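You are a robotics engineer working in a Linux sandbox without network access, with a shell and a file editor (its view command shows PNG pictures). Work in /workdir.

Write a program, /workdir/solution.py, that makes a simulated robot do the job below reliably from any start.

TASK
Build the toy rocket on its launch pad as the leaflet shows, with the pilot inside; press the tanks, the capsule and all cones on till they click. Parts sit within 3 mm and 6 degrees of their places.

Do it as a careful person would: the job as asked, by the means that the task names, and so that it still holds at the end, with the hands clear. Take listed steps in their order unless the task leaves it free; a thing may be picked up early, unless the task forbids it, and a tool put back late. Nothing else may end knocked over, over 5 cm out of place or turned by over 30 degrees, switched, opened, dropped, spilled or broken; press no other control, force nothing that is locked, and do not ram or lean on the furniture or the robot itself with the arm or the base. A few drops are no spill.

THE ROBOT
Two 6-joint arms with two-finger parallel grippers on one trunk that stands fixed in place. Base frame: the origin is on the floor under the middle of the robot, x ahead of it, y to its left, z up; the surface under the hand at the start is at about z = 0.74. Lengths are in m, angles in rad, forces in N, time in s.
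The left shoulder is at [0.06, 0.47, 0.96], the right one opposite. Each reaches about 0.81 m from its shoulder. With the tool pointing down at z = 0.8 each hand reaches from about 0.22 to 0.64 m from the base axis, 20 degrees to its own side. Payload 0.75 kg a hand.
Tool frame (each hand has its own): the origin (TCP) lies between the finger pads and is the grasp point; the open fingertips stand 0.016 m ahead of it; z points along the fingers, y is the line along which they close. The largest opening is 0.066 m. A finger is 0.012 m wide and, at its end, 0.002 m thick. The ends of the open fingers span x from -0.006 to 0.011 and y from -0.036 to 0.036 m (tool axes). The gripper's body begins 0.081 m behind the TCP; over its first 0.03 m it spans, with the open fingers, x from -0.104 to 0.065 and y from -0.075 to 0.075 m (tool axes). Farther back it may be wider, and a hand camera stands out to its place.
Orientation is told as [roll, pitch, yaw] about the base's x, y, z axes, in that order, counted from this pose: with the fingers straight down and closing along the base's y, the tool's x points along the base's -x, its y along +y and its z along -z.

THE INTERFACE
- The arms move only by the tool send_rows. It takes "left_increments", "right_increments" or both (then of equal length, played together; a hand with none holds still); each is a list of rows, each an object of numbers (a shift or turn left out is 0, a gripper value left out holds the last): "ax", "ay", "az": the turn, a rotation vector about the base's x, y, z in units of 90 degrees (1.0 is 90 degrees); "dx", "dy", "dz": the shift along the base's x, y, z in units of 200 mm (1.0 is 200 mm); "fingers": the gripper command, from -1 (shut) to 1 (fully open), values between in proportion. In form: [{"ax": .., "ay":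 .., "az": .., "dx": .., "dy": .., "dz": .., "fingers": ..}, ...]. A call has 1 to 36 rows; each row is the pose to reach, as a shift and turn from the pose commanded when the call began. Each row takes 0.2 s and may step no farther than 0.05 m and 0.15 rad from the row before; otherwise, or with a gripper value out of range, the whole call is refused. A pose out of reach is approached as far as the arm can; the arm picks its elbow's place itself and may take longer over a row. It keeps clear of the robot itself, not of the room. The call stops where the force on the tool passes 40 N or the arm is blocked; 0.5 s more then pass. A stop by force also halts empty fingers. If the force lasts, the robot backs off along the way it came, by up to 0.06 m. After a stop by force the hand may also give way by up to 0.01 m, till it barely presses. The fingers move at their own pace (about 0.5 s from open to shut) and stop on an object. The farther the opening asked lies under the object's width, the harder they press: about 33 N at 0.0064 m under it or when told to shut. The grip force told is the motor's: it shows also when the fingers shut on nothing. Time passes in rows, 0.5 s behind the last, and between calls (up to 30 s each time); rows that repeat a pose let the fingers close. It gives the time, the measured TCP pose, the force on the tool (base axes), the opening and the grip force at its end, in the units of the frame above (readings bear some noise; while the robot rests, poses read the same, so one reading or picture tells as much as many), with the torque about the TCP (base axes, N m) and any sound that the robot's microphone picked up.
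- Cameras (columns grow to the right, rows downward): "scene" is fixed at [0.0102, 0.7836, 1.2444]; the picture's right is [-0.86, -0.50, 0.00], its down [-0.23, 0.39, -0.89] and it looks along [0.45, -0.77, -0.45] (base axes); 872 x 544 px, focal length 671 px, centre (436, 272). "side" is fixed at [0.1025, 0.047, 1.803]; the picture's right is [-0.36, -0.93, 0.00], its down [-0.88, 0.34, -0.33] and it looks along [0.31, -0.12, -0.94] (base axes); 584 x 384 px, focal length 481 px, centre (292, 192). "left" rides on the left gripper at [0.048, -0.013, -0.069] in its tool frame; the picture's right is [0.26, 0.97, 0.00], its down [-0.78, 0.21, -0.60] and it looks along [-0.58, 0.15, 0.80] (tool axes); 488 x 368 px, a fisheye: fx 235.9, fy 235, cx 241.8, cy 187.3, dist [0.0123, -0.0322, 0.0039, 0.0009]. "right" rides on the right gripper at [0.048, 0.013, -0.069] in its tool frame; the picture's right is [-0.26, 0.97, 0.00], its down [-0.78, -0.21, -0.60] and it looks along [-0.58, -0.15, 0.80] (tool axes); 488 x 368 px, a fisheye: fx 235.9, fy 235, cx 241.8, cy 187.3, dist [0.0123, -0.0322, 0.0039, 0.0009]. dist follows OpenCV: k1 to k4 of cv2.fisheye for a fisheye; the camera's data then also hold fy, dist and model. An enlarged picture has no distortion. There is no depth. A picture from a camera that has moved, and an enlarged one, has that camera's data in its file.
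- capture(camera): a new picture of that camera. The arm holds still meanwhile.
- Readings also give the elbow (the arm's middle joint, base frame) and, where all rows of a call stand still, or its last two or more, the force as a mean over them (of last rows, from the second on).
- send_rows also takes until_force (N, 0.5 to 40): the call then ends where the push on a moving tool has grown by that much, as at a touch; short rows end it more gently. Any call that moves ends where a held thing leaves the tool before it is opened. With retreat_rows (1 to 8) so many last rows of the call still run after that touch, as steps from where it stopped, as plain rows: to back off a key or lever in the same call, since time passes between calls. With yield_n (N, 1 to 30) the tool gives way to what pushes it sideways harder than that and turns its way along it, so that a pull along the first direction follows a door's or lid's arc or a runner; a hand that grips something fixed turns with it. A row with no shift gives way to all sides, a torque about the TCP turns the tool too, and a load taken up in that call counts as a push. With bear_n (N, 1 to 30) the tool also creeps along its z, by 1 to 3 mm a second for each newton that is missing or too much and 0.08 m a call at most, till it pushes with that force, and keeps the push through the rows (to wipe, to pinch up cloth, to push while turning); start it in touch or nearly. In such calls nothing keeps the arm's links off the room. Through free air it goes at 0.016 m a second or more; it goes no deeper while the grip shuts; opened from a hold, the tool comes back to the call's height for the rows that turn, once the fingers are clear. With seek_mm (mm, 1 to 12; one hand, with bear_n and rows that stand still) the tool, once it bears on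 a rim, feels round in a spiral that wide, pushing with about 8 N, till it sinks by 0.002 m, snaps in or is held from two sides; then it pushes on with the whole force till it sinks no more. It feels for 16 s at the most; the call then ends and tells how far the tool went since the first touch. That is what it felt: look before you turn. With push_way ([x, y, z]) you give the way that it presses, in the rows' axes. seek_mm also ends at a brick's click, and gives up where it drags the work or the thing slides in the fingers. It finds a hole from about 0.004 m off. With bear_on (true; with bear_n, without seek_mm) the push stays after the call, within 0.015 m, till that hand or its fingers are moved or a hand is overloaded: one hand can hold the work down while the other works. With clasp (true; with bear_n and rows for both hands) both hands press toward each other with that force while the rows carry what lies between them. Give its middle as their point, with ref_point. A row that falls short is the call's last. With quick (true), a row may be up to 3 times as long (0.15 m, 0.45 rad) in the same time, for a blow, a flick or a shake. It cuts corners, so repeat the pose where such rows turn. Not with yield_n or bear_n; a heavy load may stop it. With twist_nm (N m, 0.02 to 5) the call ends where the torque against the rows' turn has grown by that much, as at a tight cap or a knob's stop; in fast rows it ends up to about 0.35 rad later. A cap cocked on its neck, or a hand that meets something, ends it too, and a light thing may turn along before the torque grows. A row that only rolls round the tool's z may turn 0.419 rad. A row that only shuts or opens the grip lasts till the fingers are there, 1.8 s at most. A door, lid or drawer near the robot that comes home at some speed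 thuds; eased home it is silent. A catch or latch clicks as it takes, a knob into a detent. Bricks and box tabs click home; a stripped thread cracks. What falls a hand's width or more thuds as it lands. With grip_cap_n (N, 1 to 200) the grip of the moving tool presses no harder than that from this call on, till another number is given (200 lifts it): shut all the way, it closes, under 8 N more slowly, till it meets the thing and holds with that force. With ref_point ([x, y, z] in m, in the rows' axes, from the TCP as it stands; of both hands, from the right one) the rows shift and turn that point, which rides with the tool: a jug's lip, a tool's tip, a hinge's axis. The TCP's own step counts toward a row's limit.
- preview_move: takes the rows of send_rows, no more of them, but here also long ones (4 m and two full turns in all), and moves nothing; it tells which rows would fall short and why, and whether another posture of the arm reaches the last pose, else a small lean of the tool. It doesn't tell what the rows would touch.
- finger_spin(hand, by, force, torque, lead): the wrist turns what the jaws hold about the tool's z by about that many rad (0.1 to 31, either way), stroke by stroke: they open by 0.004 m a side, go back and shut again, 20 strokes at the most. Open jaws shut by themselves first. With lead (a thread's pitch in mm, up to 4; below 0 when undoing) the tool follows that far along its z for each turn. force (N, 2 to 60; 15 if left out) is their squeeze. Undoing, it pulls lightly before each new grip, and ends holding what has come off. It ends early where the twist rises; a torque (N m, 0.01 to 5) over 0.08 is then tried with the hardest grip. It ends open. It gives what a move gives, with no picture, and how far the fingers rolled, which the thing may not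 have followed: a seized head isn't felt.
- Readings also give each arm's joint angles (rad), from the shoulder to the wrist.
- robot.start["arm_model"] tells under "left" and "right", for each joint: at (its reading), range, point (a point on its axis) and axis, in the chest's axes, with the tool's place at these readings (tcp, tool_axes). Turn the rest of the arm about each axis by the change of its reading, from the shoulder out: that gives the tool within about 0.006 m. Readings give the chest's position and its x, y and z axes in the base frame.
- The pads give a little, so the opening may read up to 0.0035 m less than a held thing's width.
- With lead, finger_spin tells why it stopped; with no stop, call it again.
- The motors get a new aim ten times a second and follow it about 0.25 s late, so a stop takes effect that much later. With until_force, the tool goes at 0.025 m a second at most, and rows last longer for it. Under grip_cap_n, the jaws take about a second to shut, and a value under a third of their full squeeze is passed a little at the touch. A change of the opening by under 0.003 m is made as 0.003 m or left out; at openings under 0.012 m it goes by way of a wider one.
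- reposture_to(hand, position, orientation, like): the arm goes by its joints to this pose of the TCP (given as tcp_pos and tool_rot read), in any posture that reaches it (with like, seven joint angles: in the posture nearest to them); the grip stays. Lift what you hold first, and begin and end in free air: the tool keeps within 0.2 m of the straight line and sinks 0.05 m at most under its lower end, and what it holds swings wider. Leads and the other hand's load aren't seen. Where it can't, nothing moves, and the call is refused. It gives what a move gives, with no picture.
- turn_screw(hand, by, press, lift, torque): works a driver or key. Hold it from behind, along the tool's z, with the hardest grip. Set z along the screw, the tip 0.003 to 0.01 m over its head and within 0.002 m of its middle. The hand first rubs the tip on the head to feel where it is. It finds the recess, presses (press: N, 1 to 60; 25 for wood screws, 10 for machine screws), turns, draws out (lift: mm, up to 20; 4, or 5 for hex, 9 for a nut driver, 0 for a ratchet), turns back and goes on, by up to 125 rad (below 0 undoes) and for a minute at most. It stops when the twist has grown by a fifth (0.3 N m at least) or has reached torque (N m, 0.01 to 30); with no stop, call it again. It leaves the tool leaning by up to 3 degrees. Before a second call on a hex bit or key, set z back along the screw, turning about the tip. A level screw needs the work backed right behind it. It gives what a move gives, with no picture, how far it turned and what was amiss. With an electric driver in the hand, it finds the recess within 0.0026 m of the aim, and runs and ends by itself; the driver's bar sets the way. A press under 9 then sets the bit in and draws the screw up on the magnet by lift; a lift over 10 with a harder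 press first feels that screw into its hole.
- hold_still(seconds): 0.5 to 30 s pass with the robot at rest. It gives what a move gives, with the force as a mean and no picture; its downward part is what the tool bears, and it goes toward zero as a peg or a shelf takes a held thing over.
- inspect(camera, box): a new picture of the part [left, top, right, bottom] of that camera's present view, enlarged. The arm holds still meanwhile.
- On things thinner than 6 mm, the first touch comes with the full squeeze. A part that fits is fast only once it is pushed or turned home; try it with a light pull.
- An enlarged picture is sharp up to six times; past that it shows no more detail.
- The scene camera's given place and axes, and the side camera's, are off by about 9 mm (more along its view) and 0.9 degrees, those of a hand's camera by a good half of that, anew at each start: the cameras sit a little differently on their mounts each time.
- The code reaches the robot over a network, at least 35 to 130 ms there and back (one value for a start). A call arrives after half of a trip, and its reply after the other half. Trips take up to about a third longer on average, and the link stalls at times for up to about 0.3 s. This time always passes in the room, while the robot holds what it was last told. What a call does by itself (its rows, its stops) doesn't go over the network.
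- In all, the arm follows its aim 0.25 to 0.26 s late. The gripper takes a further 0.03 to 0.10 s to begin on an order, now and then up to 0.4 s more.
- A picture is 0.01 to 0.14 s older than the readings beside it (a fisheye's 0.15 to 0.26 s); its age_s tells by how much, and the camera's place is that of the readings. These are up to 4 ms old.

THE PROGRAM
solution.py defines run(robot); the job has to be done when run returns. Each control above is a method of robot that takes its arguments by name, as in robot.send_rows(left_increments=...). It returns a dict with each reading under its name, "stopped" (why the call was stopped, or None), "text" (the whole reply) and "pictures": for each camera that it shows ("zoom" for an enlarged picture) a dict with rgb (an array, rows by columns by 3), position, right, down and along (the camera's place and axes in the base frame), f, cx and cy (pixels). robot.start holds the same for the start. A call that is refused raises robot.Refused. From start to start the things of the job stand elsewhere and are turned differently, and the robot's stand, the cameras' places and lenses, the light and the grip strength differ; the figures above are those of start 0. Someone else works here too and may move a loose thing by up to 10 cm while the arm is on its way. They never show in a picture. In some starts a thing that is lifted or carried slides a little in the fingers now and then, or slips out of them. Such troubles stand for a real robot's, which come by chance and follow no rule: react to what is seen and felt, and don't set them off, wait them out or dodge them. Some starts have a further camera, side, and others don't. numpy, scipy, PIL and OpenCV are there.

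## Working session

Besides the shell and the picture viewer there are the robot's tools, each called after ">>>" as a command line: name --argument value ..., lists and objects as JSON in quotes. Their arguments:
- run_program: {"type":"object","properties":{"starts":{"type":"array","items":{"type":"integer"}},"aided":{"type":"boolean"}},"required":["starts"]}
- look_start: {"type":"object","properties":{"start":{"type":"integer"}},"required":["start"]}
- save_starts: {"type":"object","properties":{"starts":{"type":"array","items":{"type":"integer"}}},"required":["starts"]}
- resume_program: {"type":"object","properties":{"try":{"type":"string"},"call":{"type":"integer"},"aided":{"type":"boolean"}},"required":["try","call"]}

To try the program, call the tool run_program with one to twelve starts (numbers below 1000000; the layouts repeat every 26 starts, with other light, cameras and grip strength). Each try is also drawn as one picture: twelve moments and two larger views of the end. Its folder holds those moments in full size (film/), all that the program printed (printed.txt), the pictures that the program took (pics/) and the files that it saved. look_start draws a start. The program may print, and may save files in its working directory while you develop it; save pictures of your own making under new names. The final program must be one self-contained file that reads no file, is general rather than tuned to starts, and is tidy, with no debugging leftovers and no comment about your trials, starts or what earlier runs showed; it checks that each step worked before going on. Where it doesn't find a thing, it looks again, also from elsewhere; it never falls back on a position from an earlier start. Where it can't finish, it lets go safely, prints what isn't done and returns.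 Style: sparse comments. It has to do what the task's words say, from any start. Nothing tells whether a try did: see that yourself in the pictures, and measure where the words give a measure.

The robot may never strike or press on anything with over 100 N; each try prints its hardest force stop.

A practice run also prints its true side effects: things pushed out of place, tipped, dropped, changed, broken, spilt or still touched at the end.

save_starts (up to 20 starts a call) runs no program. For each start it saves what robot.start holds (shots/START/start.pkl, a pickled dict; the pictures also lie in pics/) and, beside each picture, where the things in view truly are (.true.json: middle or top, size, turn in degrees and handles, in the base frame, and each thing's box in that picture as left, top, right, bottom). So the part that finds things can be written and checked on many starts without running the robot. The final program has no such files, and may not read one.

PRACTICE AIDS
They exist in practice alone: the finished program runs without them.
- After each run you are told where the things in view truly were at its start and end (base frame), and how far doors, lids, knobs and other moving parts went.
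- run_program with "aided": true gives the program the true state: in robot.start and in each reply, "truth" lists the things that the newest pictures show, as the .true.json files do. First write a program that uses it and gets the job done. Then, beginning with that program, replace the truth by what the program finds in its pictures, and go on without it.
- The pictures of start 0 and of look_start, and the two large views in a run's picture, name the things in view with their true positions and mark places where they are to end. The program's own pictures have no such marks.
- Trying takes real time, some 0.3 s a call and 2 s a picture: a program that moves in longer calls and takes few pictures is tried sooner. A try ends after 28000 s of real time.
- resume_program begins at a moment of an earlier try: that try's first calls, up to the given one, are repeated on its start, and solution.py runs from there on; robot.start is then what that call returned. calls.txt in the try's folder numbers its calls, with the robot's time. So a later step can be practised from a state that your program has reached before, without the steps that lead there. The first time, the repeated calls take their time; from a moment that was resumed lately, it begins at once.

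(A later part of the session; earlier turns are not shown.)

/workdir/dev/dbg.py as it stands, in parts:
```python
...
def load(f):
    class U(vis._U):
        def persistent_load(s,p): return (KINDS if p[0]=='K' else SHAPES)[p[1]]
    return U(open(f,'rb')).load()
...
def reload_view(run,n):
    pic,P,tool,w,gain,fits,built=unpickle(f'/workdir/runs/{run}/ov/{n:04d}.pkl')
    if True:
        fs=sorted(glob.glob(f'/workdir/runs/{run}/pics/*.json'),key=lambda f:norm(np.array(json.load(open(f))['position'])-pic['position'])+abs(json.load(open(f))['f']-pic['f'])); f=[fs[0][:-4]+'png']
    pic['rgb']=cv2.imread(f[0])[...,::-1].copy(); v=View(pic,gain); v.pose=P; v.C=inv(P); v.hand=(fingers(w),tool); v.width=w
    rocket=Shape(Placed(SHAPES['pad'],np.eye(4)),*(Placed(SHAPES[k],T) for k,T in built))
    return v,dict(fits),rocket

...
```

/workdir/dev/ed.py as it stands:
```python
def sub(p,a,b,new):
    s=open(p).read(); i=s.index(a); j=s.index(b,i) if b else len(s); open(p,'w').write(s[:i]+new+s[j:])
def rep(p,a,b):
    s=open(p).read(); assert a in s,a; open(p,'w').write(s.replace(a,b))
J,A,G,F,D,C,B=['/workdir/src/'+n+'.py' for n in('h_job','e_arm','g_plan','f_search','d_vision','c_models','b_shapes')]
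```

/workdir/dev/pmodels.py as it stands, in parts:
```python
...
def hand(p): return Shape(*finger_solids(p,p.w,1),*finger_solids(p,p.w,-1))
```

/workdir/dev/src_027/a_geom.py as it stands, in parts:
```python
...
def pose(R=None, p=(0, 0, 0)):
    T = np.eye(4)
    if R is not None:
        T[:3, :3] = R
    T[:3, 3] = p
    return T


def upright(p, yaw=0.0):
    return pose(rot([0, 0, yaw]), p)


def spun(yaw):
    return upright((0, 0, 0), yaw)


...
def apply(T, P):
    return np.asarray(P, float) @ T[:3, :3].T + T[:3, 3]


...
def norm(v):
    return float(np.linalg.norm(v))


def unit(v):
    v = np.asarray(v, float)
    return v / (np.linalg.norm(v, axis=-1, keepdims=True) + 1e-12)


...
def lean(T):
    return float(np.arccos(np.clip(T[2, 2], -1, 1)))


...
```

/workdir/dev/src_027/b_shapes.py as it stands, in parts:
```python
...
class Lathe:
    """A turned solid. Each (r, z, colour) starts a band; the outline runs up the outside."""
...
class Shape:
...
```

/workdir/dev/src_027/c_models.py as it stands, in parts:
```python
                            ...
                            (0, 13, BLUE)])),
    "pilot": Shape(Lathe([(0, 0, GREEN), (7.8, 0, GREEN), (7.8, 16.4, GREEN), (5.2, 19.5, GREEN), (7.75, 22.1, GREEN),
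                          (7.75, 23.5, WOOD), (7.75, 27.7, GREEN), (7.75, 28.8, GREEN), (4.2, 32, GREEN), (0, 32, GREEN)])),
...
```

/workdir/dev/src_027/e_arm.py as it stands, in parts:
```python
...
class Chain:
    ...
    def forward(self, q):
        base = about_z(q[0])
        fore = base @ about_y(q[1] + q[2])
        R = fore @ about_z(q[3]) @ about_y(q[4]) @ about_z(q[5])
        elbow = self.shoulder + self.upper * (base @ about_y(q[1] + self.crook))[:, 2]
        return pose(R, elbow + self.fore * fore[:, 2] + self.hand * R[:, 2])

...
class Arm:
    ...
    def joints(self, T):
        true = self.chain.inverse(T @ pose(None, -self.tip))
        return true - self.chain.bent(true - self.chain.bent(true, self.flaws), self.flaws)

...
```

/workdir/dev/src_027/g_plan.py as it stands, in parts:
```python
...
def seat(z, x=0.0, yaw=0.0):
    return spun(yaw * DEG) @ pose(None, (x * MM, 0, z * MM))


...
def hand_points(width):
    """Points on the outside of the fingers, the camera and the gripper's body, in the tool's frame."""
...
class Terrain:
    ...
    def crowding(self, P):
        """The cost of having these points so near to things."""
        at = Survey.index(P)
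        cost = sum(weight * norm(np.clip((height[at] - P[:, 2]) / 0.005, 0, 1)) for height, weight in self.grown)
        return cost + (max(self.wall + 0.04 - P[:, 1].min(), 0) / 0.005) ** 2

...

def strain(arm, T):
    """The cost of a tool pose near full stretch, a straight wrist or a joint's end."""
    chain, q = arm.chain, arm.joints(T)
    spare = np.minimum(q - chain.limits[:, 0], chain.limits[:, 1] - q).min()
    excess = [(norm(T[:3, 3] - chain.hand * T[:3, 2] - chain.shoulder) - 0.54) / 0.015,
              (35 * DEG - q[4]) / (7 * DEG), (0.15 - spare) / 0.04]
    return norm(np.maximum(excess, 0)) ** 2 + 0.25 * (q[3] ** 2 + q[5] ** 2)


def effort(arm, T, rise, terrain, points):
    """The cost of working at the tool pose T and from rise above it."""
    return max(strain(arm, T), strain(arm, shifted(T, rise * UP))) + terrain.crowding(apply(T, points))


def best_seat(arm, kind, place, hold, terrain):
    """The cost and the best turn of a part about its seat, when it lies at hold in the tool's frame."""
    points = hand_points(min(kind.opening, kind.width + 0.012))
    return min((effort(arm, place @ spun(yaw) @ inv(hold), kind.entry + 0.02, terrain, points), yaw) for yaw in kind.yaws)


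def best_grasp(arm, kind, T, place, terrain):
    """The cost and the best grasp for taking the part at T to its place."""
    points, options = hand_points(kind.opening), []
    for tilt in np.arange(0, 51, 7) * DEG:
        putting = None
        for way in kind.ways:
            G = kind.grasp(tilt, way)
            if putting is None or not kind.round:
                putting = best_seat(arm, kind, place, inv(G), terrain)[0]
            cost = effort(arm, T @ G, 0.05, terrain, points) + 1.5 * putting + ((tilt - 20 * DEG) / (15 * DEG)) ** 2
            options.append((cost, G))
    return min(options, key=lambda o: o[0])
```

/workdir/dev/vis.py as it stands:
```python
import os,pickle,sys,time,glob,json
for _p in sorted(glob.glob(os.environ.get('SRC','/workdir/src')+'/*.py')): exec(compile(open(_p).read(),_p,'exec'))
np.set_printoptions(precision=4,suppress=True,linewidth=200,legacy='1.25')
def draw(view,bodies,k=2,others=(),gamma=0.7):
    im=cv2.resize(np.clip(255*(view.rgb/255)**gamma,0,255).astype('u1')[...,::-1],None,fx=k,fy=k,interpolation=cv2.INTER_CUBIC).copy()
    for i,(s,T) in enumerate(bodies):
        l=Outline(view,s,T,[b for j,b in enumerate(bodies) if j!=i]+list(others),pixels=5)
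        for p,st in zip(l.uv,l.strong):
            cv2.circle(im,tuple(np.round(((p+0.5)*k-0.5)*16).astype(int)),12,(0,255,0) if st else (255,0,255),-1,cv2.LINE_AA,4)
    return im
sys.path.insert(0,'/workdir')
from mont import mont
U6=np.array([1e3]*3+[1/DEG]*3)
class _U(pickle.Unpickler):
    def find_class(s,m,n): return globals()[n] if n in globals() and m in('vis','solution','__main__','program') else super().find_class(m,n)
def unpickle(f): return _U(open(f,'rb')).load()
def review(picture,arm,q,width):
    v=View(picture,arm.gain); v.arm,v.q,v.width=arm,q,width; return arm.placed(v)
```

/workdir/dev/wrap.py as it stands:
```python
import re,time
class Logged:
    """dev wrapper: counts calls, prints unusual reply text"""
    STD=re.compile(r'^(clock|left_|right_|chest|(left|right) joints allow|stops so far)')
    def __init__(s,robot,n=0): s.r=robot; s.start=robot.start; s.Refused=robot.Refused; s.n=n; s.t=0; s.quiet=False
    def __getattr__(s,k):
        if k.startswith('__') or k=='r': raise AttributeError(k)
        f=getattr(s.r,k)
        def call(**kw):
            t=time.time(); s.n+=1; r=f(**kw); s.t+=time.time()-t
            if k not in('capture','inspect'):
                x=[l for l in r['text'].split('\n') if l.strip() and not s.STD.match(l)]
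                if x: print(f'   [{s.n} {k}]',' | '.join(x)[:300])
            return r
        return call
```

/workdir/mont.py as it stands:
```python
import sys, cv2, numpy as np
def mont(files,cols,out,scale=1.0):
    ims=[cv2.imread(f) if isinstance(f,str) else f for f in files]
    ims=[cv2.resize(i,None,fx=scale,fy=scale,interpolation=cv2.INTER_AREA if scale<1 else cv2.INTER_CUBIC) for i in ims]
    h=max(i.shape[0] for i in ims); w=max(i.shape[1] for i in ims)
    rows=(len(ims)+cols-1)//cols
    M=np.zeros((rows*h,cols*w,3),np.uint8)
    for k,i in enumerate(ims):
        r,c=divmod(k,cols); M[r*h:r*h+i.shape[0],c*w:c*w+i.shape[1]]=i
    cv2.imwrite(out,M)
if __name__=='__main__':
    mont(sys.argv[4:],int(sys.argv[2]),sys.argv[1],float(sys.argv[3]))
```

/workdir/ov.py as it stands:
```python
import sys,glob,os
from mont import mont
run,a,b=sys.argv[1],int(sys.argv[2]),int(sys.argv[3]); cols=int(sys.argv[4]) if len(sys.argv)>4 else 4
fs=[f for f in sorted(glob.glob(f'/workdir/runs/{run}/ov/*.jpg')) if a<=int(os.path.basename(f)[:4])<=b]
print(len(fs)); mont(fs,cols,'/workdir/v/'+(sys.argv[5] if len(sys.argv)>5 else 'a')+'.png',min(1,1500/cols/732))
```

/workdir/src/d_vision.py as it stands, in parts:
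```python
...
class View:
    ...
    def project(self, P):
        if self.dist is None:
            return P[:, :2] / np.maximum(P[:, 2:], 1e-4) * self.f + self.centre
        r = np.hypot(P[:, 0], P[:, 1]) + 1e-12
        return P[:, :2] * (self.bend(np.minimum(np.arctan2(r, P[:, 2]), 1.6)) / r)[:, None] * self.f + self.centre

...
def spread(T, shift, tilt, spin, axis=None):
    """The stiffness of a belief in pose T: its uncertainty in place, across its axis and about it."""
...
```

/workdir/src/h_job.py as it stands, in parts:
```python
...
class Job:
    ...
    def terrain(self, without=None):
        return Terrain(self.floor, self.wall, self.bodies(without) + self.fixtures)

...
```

View /workdir/v/a.png

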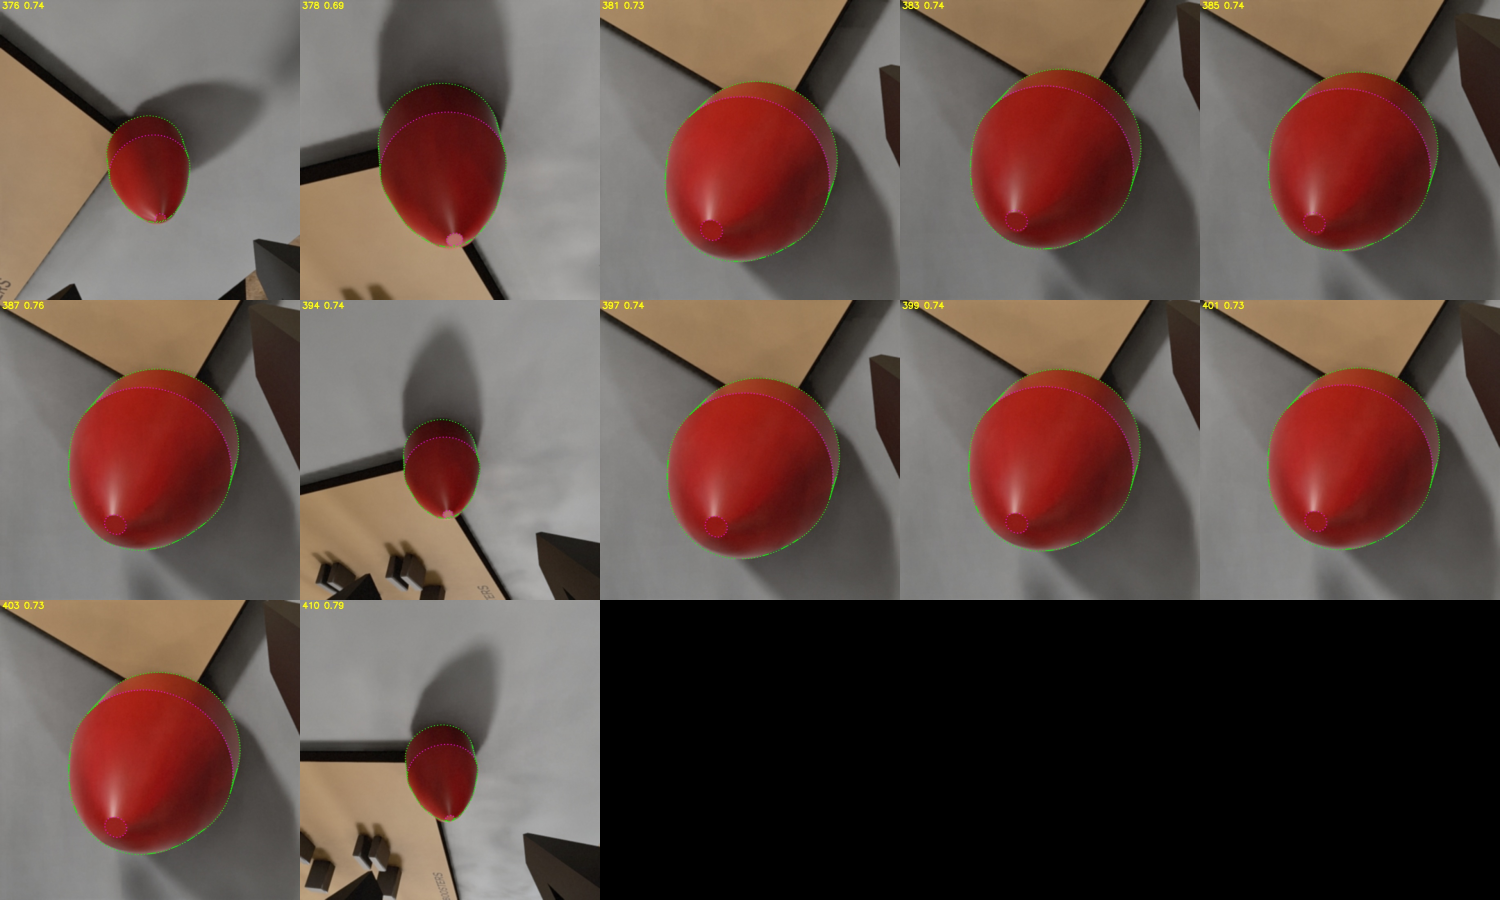

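```bash
cd /workdir && grep -h "out of reach" runs/02[5678]_start*/log.txt | cut -c1-330 | head -20; grep -c "out of reach" runs/02[678]_start*/log.txt | grep -v ":0"; cat > dev/t_q.py <<'EOF'
from dbg import *
run=sys.argv[1]; a,b=int(sys.argv[2]),int(sys.argv[3])
job=load(sorted(glob.glob(f'/workdir/runs/{run}/ck_*.pkl'))[0])
for r in np.loadtxt(f'/workdir/runs/{run}/lag.txt'):
    if a<=r[0]<=b:
        arm=job.arms['left' if r[1]>0 else 'right']; aim,q=r[14:20],r[20:26]; T=arm.chain.forward(aim)
        print(int(r[0]),'aim',(aim/DEG).round(),'err',((aim-q)/DEG).round(1),'p',T[:3,3].round(3),'z',T[:3,2].round(2),'x',T[:3,0].round(2),r[29])
print((arm.chain.limits/DEG).round().T,arm.chain.shoulder)
EOF
cd dev; python t_q.py 028_start13 374 420
```

```text
   [60 send_rows] left hand out of reach, approached as far as the arm can: row 5 (row 5: joint 2 at its end (1 is at the shoulder); short by 0.009 m and 0.0 rad)
   [379 send_rows] right hand out of reach, approached as far as the arm can: row 34 (row 34: the arm would meet the robot's body; short by 0.001 m and 0.087 rad)
   [380 send_rows] right hand out of reach, approached as far as the arm can: row 1 (row 1: the arm would meet the robot's body; short by 0.001 m and 0.122 rad)
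   [395 send_rows] right hand out of reach, approached as far as the arm can: row 35 (row 35: the arm would meet the robot's body; short by 0.001 m and 0.157 rad)
   [396 send_rows] right hand out of reach, approached as far as the arm can: row 1 (row 1: the arm would meet the robot's body; short by 0.001 m and 0.122 rad)
   [417 send_rows] right hand out of reach, approached as far as the arm can: row 3 (row 3: joint 6 at its end (1 is at the shoulder); short by 0.007 m and 0.0 rad)
   [418 send_rows] right hand out of reach, approached as far as the arm can: row 1 (row 1: joint 6 at its end (1 is at the shoulder); short by 0.01 m and 0.017 rad)
runs/026_start1/log.txt:1
runs/028_start13/log.txt:6
375 aim [  -3.    6.  141.   31.   40. -161.] err [-0.7 -0.1  0.2  0.6 -0.1 -1.1] p [ 0.305 -0.415  0.81 ] z [-0.04  0.33 -0.94] x [ 0.68 -0.69 -0.27] 0.0476
377 aim [  -9.    1.  158.   89.   26. -167.] err [-0.4 -0.1  0.2  0.5  0.1 -0.5] p [ 0.302 -0.42   0.808] z [ 0.37  0.39 -0.84] x [-0.19 -0.86 -0.48] 0.0476
380 aim [ -7.  16. 156. 116.  28. 165.] err [  0.9   6.7  -0.7  14.2   1.5 123.2] p [ 0.317 -0.417  0.766] z [ 0.38  0.38 -0.85] x [-0.19 -0.86 -0.47] 0.0476
382 aim [ -7.  17. 156. 118.  29. 164.] err [  0.3   6.7  -0.1  13.    1.7 123.6] p [ 0.318 -0.415  0.766] z [ 0.39  0.39 -0.84] x [-0.19 -0.85 -0.49] 0.0476
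384 aim [ -7.  17. 156. 117.  29. 166.] err [  0.3   6.6  -0.   13.    1.6 123.9] p [ 0.317 -0.413  0.765] z [ 0.38  0.39 -0.84] x [-0.2  -0.85 -0.49] 0.0476
386 aim [ -7.  17. 156. 117.  29. 166.] err [  0.3   7.1   0.4  15.1   1.8 121.4] p [ 0.316 -0.412  0.764] z [ 0.38  0.4  -0.84] x [-0.21 -0.84 -0.49] 0.0476
388 aim [ -7.  17. 156. 117.  29. 166.] err [  0.2   6.8   0.1  14.1   1.8 122.3] p [ 0.316 -0.412  0.764] z [ 0.38  0.4  -0.84] x [-0.21 -0.84 -0.49] 0.0
389 aim [ -7.  17. 156. 117.  29. 166.] err [  0.3   6.8   0.2  14.1   1.8 122.2] p [ 0.316 -0.412  0.764] z [ 0.38  0.4  -0.84] x [-0.21 -0.84 -0.49] 0.0476
390 aim [ -7.  -3. 155.  76.  28.  74.] err [ -0.6   5.4   1.2  14.7  -2.2 120.2] p [ 0.317 -0.41   0.832] z [ 0.37  0.41 -0.83] x [0.77 0.37 0.52] 0.0476
393 aim [  -9.    2.  159.   93.   27. -170.] err [-0.3 -0.1 -0.1 -0.8  0.3  0.5] p [ 0.302 -0.416  0.808] z [ 0.38  0.4  -0.84] x [-0.19 -0.85 -0.49] 0.0476
396 aim [ -7.  16. 156. 117.  28. 165.] err [  0.7   6.7  -0.9  12.6   1.5 126.1] p [ 0.317 -0.415  0.765] z [ 0.38  0.38 -0.84] x [-0.2  -0.86 -0.47] 0.0476
398 aim [ -7.  17. 156. 118.  30. 164.] err [  0.1   6.6  -0.2  12.1   1.8 126.2] p [ 0.319 -0.414  0.765] z [ 0.39  0.39 -0.83] x [-0.19 -0.85 -0.49] 0.0476
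400 aim [ -7.  17. 156. 118.  30. 164.] err [ -0.    6.7  -0.4  11.2   1.9 126.9] p [ 0.318 -0.414  0.764] z [ 0.39  0.4  -0.83] x [-0.21 -0.84 -0.5 ] 0.0476
402 aim [ -7.  18. 156. 119.  30. 165.] err [  0.    6.4  -0.5  10.    1.9 128.2] p [ 0.319 -0.413  0.764] z [ 0.39  0.4  -0.83] x [-0.22 -0.84 -0.5 ] 0.0476
404 aim [ -7.  18. 156. 119.  30. 165.] err [  0.1   6.2  -0.6  10.3   1.8 128.1] p [ 0.319 -0.413  0.764] z [ 0.39  0.4  -0.83] x [-0.22 -0.84 -0.5 ] 0.0
405 aim [ -7.  18. 156. 119.  30. 165.] err [  0.1   6.2  -0.5  10.5   1.8 128. ] p [ 0.319 -0.413  0.764] z [ 0.39  0.4  -0.83] x [-0.22 -0.84 -0.5 ] 0.0476
406 aim [ -7.  -3. 156.  79.  28.  69.] err [ -0.4   5.2   0.8  14.1  -1.8 122.8] p [ 0.317 -0.41   0.832] z [ 0.39  0.41 -0.82] x [0.74 0.39 0.54] 0.0476
409 aim [ -15.    7.  154.   76.   36. -175.] err [-0.2 -0.   0.1  0.2  0.  -0.2] p [ 0.305 -0.42   0.806] z [ 0.29  0.51 -0.81] x [ 0.06 -0.86 -0.51] 0.0476
412 aim [-13.  19. 151.  93.  34. 168.] err [-0.1  0.2  0.2 -0.1  0.  -0.2] p [ 0.318 -0.415  0.765] z [ 0.29  0.51 -0.81] x [ 0.06 -0.86 -0.51] 0.0473
414 aim [-11.  18. 152.  94.  32. 169.] err [ 0.   0.2  0.3  0.3  0.  -0.6] p [ 0.315 -0.413  0.765] z [ 0.28  0.48 -0.83] x [ 0.06 -0.87 -0.48] 0.0476
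416 aim [-11.  18. 152.  94.  32. 169.] err [-0.  -0.1  0.  -0.6 -0.   0.5] p [ 0.315 -0.413  0.765] z [ 0.28  0.48 -0.83] x [ 0.06 -0.87 -0.48] 0.0244
417 aim [ -11.    6.  152.   79.   32. -174.] err [  -0.    -6.3    0.    -8.9    0.9 -349.1] p [ 0.322 -0.413  0.81 ] z [ 0.32  0.48 -0.82] x [ 0.09 -0.88 -0.47] 0.0244
418 aim [-12.  11. 153.  87.  33. 176.] err [0. 0. 0. 0. 0. 0.] p [ 0.319 -0.412  0.793] z [ 0.31  0.49 -0.81] x [ 0.1  -0.87 -0.48] 0.0244
419 aim [-12.  11. 153.  87.  33. 176.] err [ 0.2  0.  -0.1 -0.2 -0.2  0. ] p [ 0.319 -0.412  0.793] z [ 0.31  0.49 -0.81] x [ 0.1  -0.87 -0.48] 0.0244
[[-175. -104.    2. -175. -105. -175.]
 [ 175.   70.  178.  175.  126.  175.]] [ 0.06 -0.47  0.96]
```

```bash
cd /workdir/dev && python t_q.py 028_start17 172 180; sed -n '170,181p' ../runs/028_start17/calls.txt | cut -c1-200; awk '$1>=175 && $1<=178 {print $1,$27,$28,$29,$30}' ../runs/028_start17/lag.txt; ls ../runs/028_start17/film; cd ..; python ov.py 028_start17 170 183 3 a; cat dev/wrap.py | head -40
```

```text
172 aim [  -2.   16.  119.   41.   52. -119.] err [-0.4 -0.4  0.2  0.6 -0.2 -0.6] p [ 0.422 -0.381  0.848] z [ 0.04  0.52 -0.86] x [-0.02 -0.86 -0.52] 0.0259
174 aim [  -1.   22.  120.   46.   45. -123.] err [-0.2 -0.2  0.  -0.  -0.2  0.1] p [ 0.424 -0.377  0.805] z [ 0.06  0.5  -0.86] x [-0.05 -0.86 -0.5 ] 0.0259
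176 aim [  -1.   22.  120.   46.   45. -123.] err [-0.2 -0.3 -0.1  0.1 -0.1 -0.1] p [ 0.424 -0.377  0.805] z [ 0.06  0.5  -0.86] x [-0.05 -0.86 -0.5 ] 0.003
177 aim [  -1.   17.  119.   42.   49. -117.] err [0. 0. 0. 0. 0. 0.] p [ 0.425 -0.376  0.843] z [ 0.06  0.5  -0.86] x [-0.03 -0.86 -0.5 ] 0.0
178 aim [  -1.   17.  119.   42.   49. -117.] err [0. 0. 0. 0. 0. 0.] p [ 0.425 -0.376  0.843] z [ 0.06  0.5  -0.86] x [-0.03 -0.86 -0.5 ] 0.0
179 aim [  -1.    8.  115.   37.   58. -109.] err [ 0.  -0.8 -0.5 -0.2  0.3  0.1] p [ 0.424 -0.374  0.909] z [ 0.06  0.51 -0.86] x [-0.03 -0.86 -0.51] 0.0
[[-175. -104.    2. -175. -105. -175.]
 [ 175.   70.  178.  175.  126.  175.]] [ 0.06 -0.47  0.96]
170 310.8 s inspect
171 319.5 s send_rows
172 321.5 s send_rows
173 321.7 s inspect
174 324.0 s send_rows
175 324.1 s inspect
176 325.3 s send_rows
177 327.2 s send_rows
178 328.0 s send_rows
179 329.2 s send_rows
180 330.1 s reposture_to
181 337.9 s send_rows
176 -0.6 0.7 6.6 0.003
177 0.8 -2.1 -0.8 0.0
178 0.4 -0.9 -0.3 0.0
00_0s.png
01_22s.png
02_44s.png
03_92s.png
04_113s.png
05_144s.png
06_173s.png
07_205s.png
08_243s.png
09_272s.png
10_324s.png
11_361s.png
4
import re,time
class Logged:
    """dev wrapper: counts calls, prints unusual reply text"""
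    STD=re.compile(r'^(clock|left_|right_|chest|(left|right) joints allow|stops so far)')
    def __init__(s,robot,n=0): s.r=robot; s.start=robot.start; s.Refused=robot.Refused; s.n=n; s.t=0; s.quiet=False
    def __getattr__(s,k):
        if k.startswith('__') or k=='r': raise AttributeError(k)
        f=getattr(s.r,k)
        def call(**kw):
            t=time.time(); s.n+=1; r=f(**kw); s.t+=time.time()-t
            if k not in('capture','inspect'):
                x=[l for l in r['text'].split('\n') if l.strip() and not s.STD.match(l)]
                if x: print(f'   [{s.n} {k}]',' | '.join(x)[:300])
            return r
        return call
```

View /workdir/v/a.png

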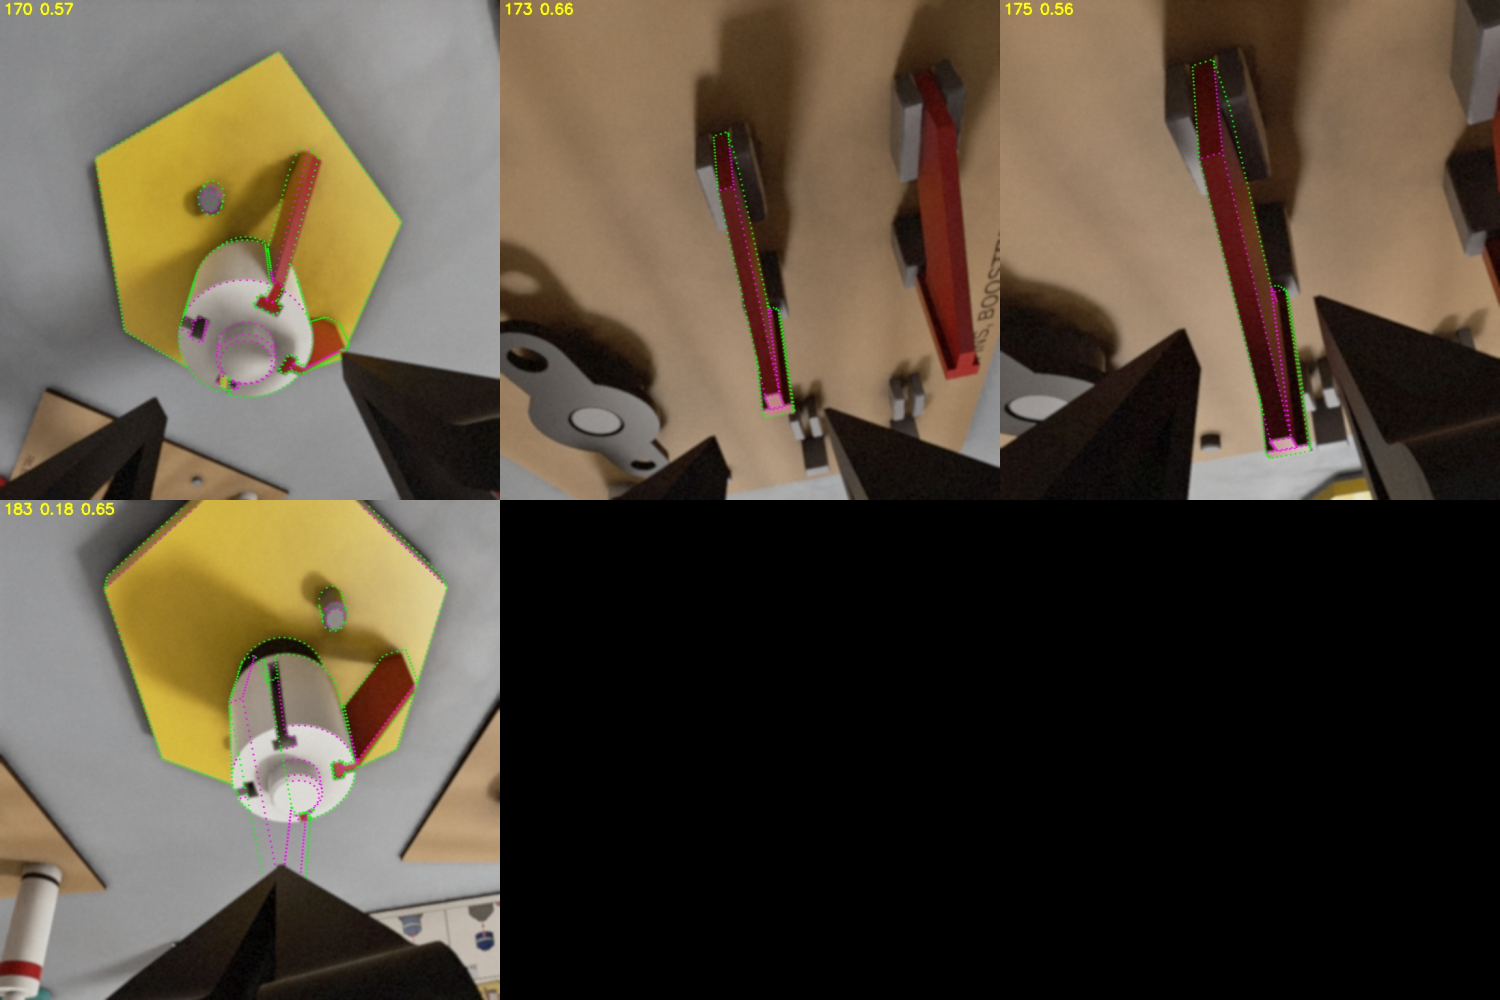

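```bash
cd /workdir/dev && cat > t_big.py <<'EOF'
from dbg import *
run=sys.argv[1]; ims=[]
for n in sys.argv[2:]:
    v,f,rocket=reload_view(run,int(n)); bodies=[(rocket if k=='rocket' else SHAPES[k],v.C@T) for k,T in f.items()]
    im=draw(v,bodies,k=2,others=[(v.hand[0],v.C@v.hand[1])]); k=[k for k in f if k!='rocket'][0]
    u,w=(2*v.project(apply(v.C@f[k],[[0,0,0]]))[0]).astype(int); im=np.pad(im,((380,380),(380,380),(0,0)))[w:w+760,u:u+760]; ims.append(im)
cv2.imwrite('/workdir/v/a.png',np.hstack(ims))
EOF
ls ../runs/028_start22/ov | awk -F. '$2=="jpg" && $1>500 && $1<560{printf $1" "}'; python t_big.py 028_start22 506 508
```

```text
0504 0506 0509 0511 0513 0516 0518 0520 0523 0525 0527 0530 0532 0534 0537 0539 0541 0545 0547 0550 0553 0558 Traceback (most recent call last):
  File "/workdir/dev/t_big.py", line 4, in <module>
    v,f,rocket=reload_view(run,int(n)); bodies=[(rocket if k=='rocket' else SHAPES[k],v.C@T) for k,T in f.items()]
               ~~~~~~~~~~~^^^^^^^^^^^^
  File "/workdir/dev/dbg.py", line 56, in reload_view
    pic,P,tool,w,gain,fits,built=unpickle(f'/workdir/runs/{run}/ov/{n:04d}.pkl')
                                 ~~~~~~~~^^^^^^^^^^^^^^^^^^^^^^^^^^^^^^^^^^^^^^^
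  File "/workdir/dev/vis.py", line 16, in unpickle
    def unpickle(f): return _U(open(f,'rb')).load()
                               ~~~~^^^^^^^^
FileNotFoundError: [Errno 2] No such file or directory: '/workdir/runs/028_start22/ov/0508.pkl'
```

```bash
cd /workdir/dev && python t_big.py 028_start22 509 550
```

```text
(no output)
```

View /workdir/v/a.png

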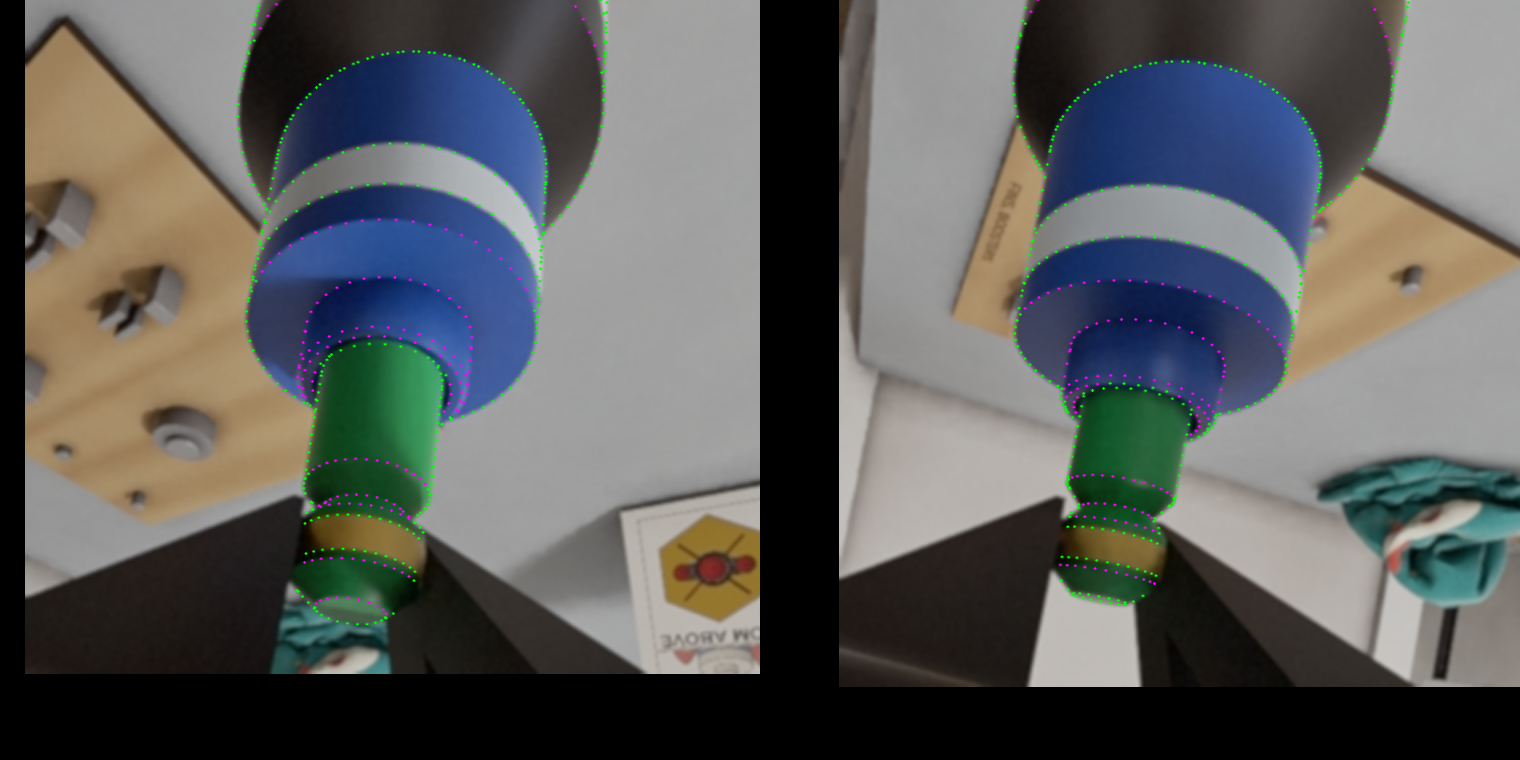

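```bash
cd /workdir/dev && cat > t_bias.py <<'EOF'
from dbg import *
import collections
out=collections.defaultdict(list); seats=dict(STEPS)
for d in sorted(sum([glob.glob(f'/workdir/runs/{r}*') for r in sys.argv[1:]],[])):
    for p in sorted(glob.glob(d+'/ov/*.pkl')):
        pic,P,tool,w,gain,fits,built=unpickle(p); f=dict(fits)
        if 'rocket' not in f or len(f)!=2: continue
        k=[k for k in f if k!='rocket'][0]; K=KINDS[k]
        if k=='pad' or abs(w-K.width)>0.005: continue
        S=min((f['rocket']@T for T in seats[k]),key=lambda S:norm((S-f[k])[:2,3]))
        z=(inv(S)@f[k])[2,3]
        if z>K.entry-0.004: continue
        pt=[0,0,0.022] if k=='fin' else [0,0,0]
        e=apply(f[k],pt)-apply(S,pt); e-=S[:3,2]*(e@S[:3,2]); a=S[:3,3]-P[:3,3]; a=unit(a-S[:3,2]*(a@S[:3,2]))
        out[k].append([e@a*1e3,e@np.cross(S[:3,2],a)*1e3,z*1e3])
for k,v in out.items():
    v=np.array(v); print(f'{k:8s}',len(v),'away',np.percentile(v[:,0],[5,50,95]).round(2),'side',np.percentile(v[:,1],[5,50,95]).round(2),'zmin',np.percentile(v[:,2],[5,25]).round(1))
EOF
python t_bias.py 027 028
```

```text
bell     49 away [-1.04 -0.09  0.77] side [-0.77 -0.25  0.59] zmin [-0.3  0. ]
tail     40 away [-0.8  -0.32  0.22] side [-0.46 -0.14  0.59] zmin [-0.1  0.1]
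fin      254 away [-2.22 -0.18  0.9 ] side [-1.1  -0.42  0.56] zmin [22.2 24.6]
fuel     34 away [-0.29  0.49  1.11] side [-0.33  0.    0.37] zmin [1.3 1.4]
booster  68 away [-0.73 -0.27  0.32] side [-0.73 -0.23  1.2 ] zmin [0.  0.6]
yoke     43 away [-0.57  0.05  0.61] side [-0.52 -0.11  0.24] zmin [0.1 2.2]
cone     68 away [-0.53  0.36  1.31] side [-0.92 -0.34  0.41] zmin [0.6 0.9]
oxygen   34 away [-0.56  0.12  0.85] side [-0.83 -0.46  0.04] zmin [1.2 1.4]
adapter  32 away [-0.9   0.16  0.59] side [-0.44 -0.12  0.24] zmin [0.6 1.2]
capsule  34 away [-0.55 -0.11  0.27] side [-0.37 -0.15  0.23] zmin [1.2 1.3]
pilot    41 away [-0.16  1.23  2.18] side [-0.7   0.13  0.56] zmin [-0.   2.5]
nose     34 away [-0.81 -0.14  0.44] side [-0.56 -0.17  0.49] zmin [0.8 1. ]
```

```bash
cd /workdir/dev && cat > t_pilot2.py <<'EOF'
from dbg import *
fit0=vis.fit.__globals__['_fit']
data=[]; k='pilot'; K=KINDS[k]
for d in sorted(glob.glob('/workdir/runs/02[78]*')):
    c=0
    for p in sorted(glob.glob(d+'/ov/*.pkl')):
        if int(p[-8:-4])<430: continue
        pic,P,tool,w,gain,fits,built=unpickle(p); f=dict(fits)
        if set(f)!={'rocket','pilot'} or abs(w-K.width)>0.005: continue
        S=f['rocket']@seat(192)
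        if (inv(S)@f[k])[2,3]>0.017 or c: continue
        c+=1; v,f,rocket=reload_view(os.path.basename(d),int(p[-8:-4])); data.append((v,f,rocket,S))
base=[(0, 0, GREEN), (7.8, 0, GREEN), (7.8, 16.4, GREEN), (5.2, 19.5, GREEN), (7.75, 22.1, GREEN),(7.75, 23.5, WOOD), (7.75, 27.7, GREEN), (7.75, 28.8, GREEN), (4.2, 32, GREEN), (0, 32, GREEN)]
for sr,sz in((1,1),(.985,1),(.97,1),(.985,.985),(.97,.97),(.96,.985),(.96,1)):
    sh=Shape(Lathe([(r*sr,z*sz,c) for r,z,c in base])); R=[]
    for v,f,rocket,S in data:
        T=f[k]; r=fit0(v,sh,T,spread(T,0.003,0.03,0.01),[(rocket,f['rocket'])],(6,4,3,3))
        e=(r.T-S)[:3,3]; e-=S[:3,2]*(e@S[:3,2]); a=S[:3,3]-v.pose[:3,3]; a=unit(a-S[:3,2]*(a@S[:3,2]))
        R.append([r.score,e@a*1e3,*(apply(inv(v.hand[1])@r.T,K.grip)*1e3)])
    print(sr,sz,len(R),np.mean(R,0).round(3),np.std(R,0).round(2))
EOF
python t_pilot2.py
```

```text
1 1 17 [ 0.648  0.998  2.161  0.738 10.76 ] [0.05 0.49 1.05 0.2  1.2 ]
0.985 1 17 [ 0.643  0.421  2.549  0.637 10.069] [0.05 0.4  1.03 0.17 1.16]
0.97 1 17 [ 0.632 -0.085  2.922  0.535  9.398] [0.06 0.45 1.   0.14 1.1 ]
0.985 0.985 17 [ 0.641 -0.119  2.573  0.552  9.298] [0.05 0.45 1.03 0.15 1.18]
0.97 0.97 17 [ 0.636 -1.229  2.991  0.371  7.817] [0.05 0.4  1.   0.11 1.15]
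0.96 0.985 17 [ 0.631 -1.051  3.226  0.375  8.128] [0.05 0.42 0.98 0.11 1.09]
0.96 1 17 [ 0.622 -0.471  3.191  0.459  8.917] [0.06 0.5  0.98 0.13 1.1 ]
```

```bash
cd /workdir/dev && cat > /tmp/e7.py <<'EOF'
from ed import *
sub(C,'''    "pilot": Shape(''','''    "nose"''','''    "pilot": Shape(Lathe([(0, 0, GREEN), (7.7, 0, GREEN), (7.7, 16.2, GREEN), (5.1, 19.2, GREEN), (7.65, 21.8, GREEN),
                          (7.65, 23.2, WOOD), (7.65, 27.3, GREEN), (7.65, 28.4, GREEN), (4.1, 31.6, GREEN),
                          (0, 31.6, GREEN)])),
''')
sub(G,'''def strain(''','''def effort(''','''def strain(arm, T):
    """The cost of a tool pose near full stretch or the shoulder, a straight wrist or a joint's end."""
    chain, q = arm.chain, arm.joints(T)
    spare = np.minimum(q - chain.limits[:, 0], chain.limits[:, 1] - q).min()
    span = norm(T[:3, 3] - chain.hand * T[:3, 2] - chain.shoulder)
    excess = [(span - 0.54) / 0.015, (0.235 - span) / 0.01, (35 * DEG - q[4]) / (7 * DEG), (0.35 - spare) / 0.06]
    return norm(np.maximum(excess, 0)) ** 2 + 0.25 * (q[3] ** 2 + q[5] ** 2)


''')
rep(G,"for tilt in np.arange(0, 51, 7) * DEG:","for tilt in np.arange(-28, 51, 7) * DEG:")
rep(G,'''            cost = effort(arm, T @ G, 0.05, terrain, points) + 1.5 * putting + ((tilt - 20 * DEG) / (15 * DEG)) ** 2
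''','''            slant = ((tilt - 20 * DEG) / (15 * DEG)) ** 2
            cost = effort(arm, T @ G, 0.05, terrain, points) + 1.5 * putting + min(slant, 4)
''')
EOF
PYTHONPATH=. python /tmp/e7.py; cat > t_near.py <<'EOF'
from dbg import *
job=load(sorted(glob.glob('/workdir/runs/028_start13/ck_*.pkl'),key=lambda f:int(f.split('_')[-1][:-4]))[int(sys.argv[2])])
kind=KINDS[sys.argv[1]]; arm=job.arms[kind.side]; place=job.pad.T@dict(STEPS)[kind.name][0]; print([k.name for k,_ in job.built][-1:])
job.loose=[]; job.floor=np.where(job.floor>TABLE+0.1,job.floor,TABLE); job.fixtures=[]; terrain=job.terrain()
for y in (0.2,0.3,0.4,0.5):
    s=''
    for x in (0.22,0.26,0.3,0.34,0.4,0.7,0.76):
        T=upright([x,y*arm.sign,TABLE+0.003],-1.57); c,G=best_grasp(arm,kind,T,place,terrain); q=arm.joints(T@G)/DEG
        tilt=-np.arcsin(G[2,0])/DEG; yaw=best_seat(arm,kind,place,inv(G),terrain)[1]; p=arm.joints(place@spun(yaw)@G)/DEG
        s+=f'{c:5.1f} t{tilt:3.0f} {q[3]:4.0f}{q[4]:4.0f}{q[5]:5.0f} >{p[5]:4.0f}|'
    print(y,s)
EOF
python t_near.py cone 12; python t_near.py bell 1; python t_near.py nose 17
```

```text
['cone']
0.2  10.9 t 28   25  57 -149 >  76|  9.4 t 21   19  54 -146 >  68|  8.8 t 21   38  36 -112 >  68|  8.7 t 21   39  33 -101 >  68|  8.5 t 21  -33  33   92 >  68|287.2 t 49   59  25  -72 > 104|369.5 t 49   43  34  -55 > 104|
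0.3  12.6 t-28   20  52   20 >-103| 10.1 t 28   24  53 -155 >  76|  9.1 t 21   38  36 -129 >  68|  8.9 t 21   41  34 -119 >  68|  8.7 t 21   40  34 -104 >  68| 37.8 t 49   60  48  -90 > 104|127.9 t 49   53  53  -80 > 104|
0.4  12.5 t-28   11  49    9 >-103| 10.7 t 21  -28  37  153 >  68|  9.3 t 21   39  34 -137 >  68|  9.1 t 21   35  38 -132 >  68|  8.9 t 21   37  38 -118 >  68| 10.9 t 28   -5  35   13 >  76| 30.4 t 42  -11  23   18 >  94|
0.5  12.5 t-28   -3  48   -1 >-103| 12.5 t-28   -2  53   -1 >-103|  9.4 t 21  -32  36  145 >  68|  9.2 t 21  -37  35  134 >  68|  8.9 t 21  -39  33  118 >  68| 10.1 t 28    4  34   -3 >  76| 28.6 t 42    7  21   -6 >  94|
[]
0.2   5.7 t 28  -24  56  151 > -59|  4.9 t 21  -18  53  149 > -29|  4.3 t 21  -36  35  114 > -29|  4.2 t 21   33  39 -110 > -29|  4.0 t 21   34  33  -88 > -29|218.9 t 49  -57  24   74 >-110|297.7 t 49  -41  33   57 >-110|
0.3   8.5 t 28  -26  48  157 > -59|  5.3 t 21  -20  45  153 > -29|  4.6 t 21  -36  35  131 > -29|  4.4 t 21   37  35 -120 > -29|  4.2 t 21   35  37 -110 > -29| 73.7 t 35   -0  24    1 > -74|109.0 t 49   -5  12    7 >-110|
0.4   9.3 t-28   -9  48   -6 > 105|  6.0 t 21   28  37 -149 > -29|  4.7 t 21   35  34 -138 > -29|  4.6 t 21   34  37 -131 > -29|  4.3 t 21   38  34 -114 > -29|173.0 t 42   47  52  -86 > -96|223.9 t 49   52  23  -67 >-110|
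0.5   9.3 t-28    4  48    4 > 105|  6.5 t 28   30  43 -157 > -59|  4.8 t 21   32  36 -141 > -29|  4.6 t 21   37  34 -130 > -29|  4.4 t 21   39  33 -114 > -29|278.8 t 35   34  32  -56 > -74|314.8 t 42   24  24  -33 > -96|
['pilot']
0.2   4.9 t 35  -26  62  155 >   8|  3.9 t 28  -28  54  146 >   7|  3.7 t 28  -48  38  128 >   7|  3.6 t 28  -51  34  120 >   7|  3.4 t 28   43  42 -113 >   7|218.2 t 49  -57  23   75 >  77|296.2 t 49  -42  33   58 >  77|
0.3   8.4 t-28  -19  50  -17 > 143|  4.4 t 28  -30  47  152 >   7|  3.9 t 28  -44  40  142 >   7|  3.8 t 28   47  38 -133 >   7|  3.6 t 28   46  39 -123 >   7| 72.1 t 35   -0  23    1 >   8|108.6 t 49   -6  12    7 >  77|
0.4   8.4 t-28   -9  47   -6 > 143|  5.5 t 28   31  42 -156 >   7|  4.0 t 28   42  39 -148 >   7|  3.9 t 28   41  41 -142 >   7|  3.7 t 28   49  37 -128 >   7|173.6 t 49   58  51  -97 >  77|223.9 t 49   53  23  -68 >  77|
0.5   8.4 t-28    4  47    4 > 143|  5.7 t 28   40  38 -156 >   7|  4.1 t 28   38  41 -150 >   7|  3.9 t 28   45  39 -142 >   7|  3.7 t 28   50  36 -129 >   7|284.5 t 42   53  26  -76 >  44|320.1 t 42   25  24  -33 >  44|
```

```bash
cd /workdir/dev && cat > t_near2.py <<'EOF'
from dbg import *
job=load('/workdir/runs/028_start13/ck_373.pkl'); kind=KINDS['cone']; arm=job.arms['right']
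part=[p for p in job.loose if p.kind is kind][0]; print(part.T[:3,3],lean(part.T)/DEG,part.T[:3,2])
for n in(376,378):
  part.T=dict(unpickle(f'/workdir/runs/028_start13/ov/{n:04d}.pkl')[5])['cone']; print(part.T[:3,3],lean(part.T)/DEG,part.T[:3,2])
  terrain=job.terrain(part); pts=hand_points(kind.opening)
  for S in dict(STEPS)['cone']:
    place=job.pad.T@S; t=time.time(); c,G=best_grasp(arm,kind,part.T,place,terrain); q=arm.joints(part.T@G)/DEG
    print(round(c,1),round(-np.arcsin(G[2,0])/DEG),q.round(),'strain',round(strain(arm,part.T@G),1),'crowd',round(terrain.crowding(apply(part.T@G,pts)),1),'seat',best_seat(arm,kind,place,inv(G),terrain),round(time.time()-t,2))
EOF
python t_near2.py
```

```text
[ 0.3152 -0.4078  0.743 ] 12.143387122562169 [-0.1995 -0.0668  0.9776]
[ 0.32   -0.4077  0.7437] 16.72084643023787 [-0.2808 -0.0628  0.9577]
12.6 -28 [  3.  20. 132.  19.  40.   5.] strain 0.0 crowd 0.0 seat (5.686891457885878, 3.9269908169872414) 0.19
6.9 -28 [  3.  20. 132.  19.  40.   5.] strain 0.0 crowd 0.0 seat (1.923639488941247, 3.9269908169872414) 0.19
[ 0.3226 -0.408   0.7445] 17.498999252625385 [-0.2971 -0.0462  0.9537]
12.6 -28 [  4.  20. 132.  19.  39.   6.] strain 0.0 crowd 0.0 seat (5.686891457885878, 3.9269908169872414) 0.19
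6.9 -28 [  4.  20. 132.  19.  39.   6.] strain 0.0 crowd 0.0 seat (1.923639488941247, 3.9269908169872414) 0.19
```

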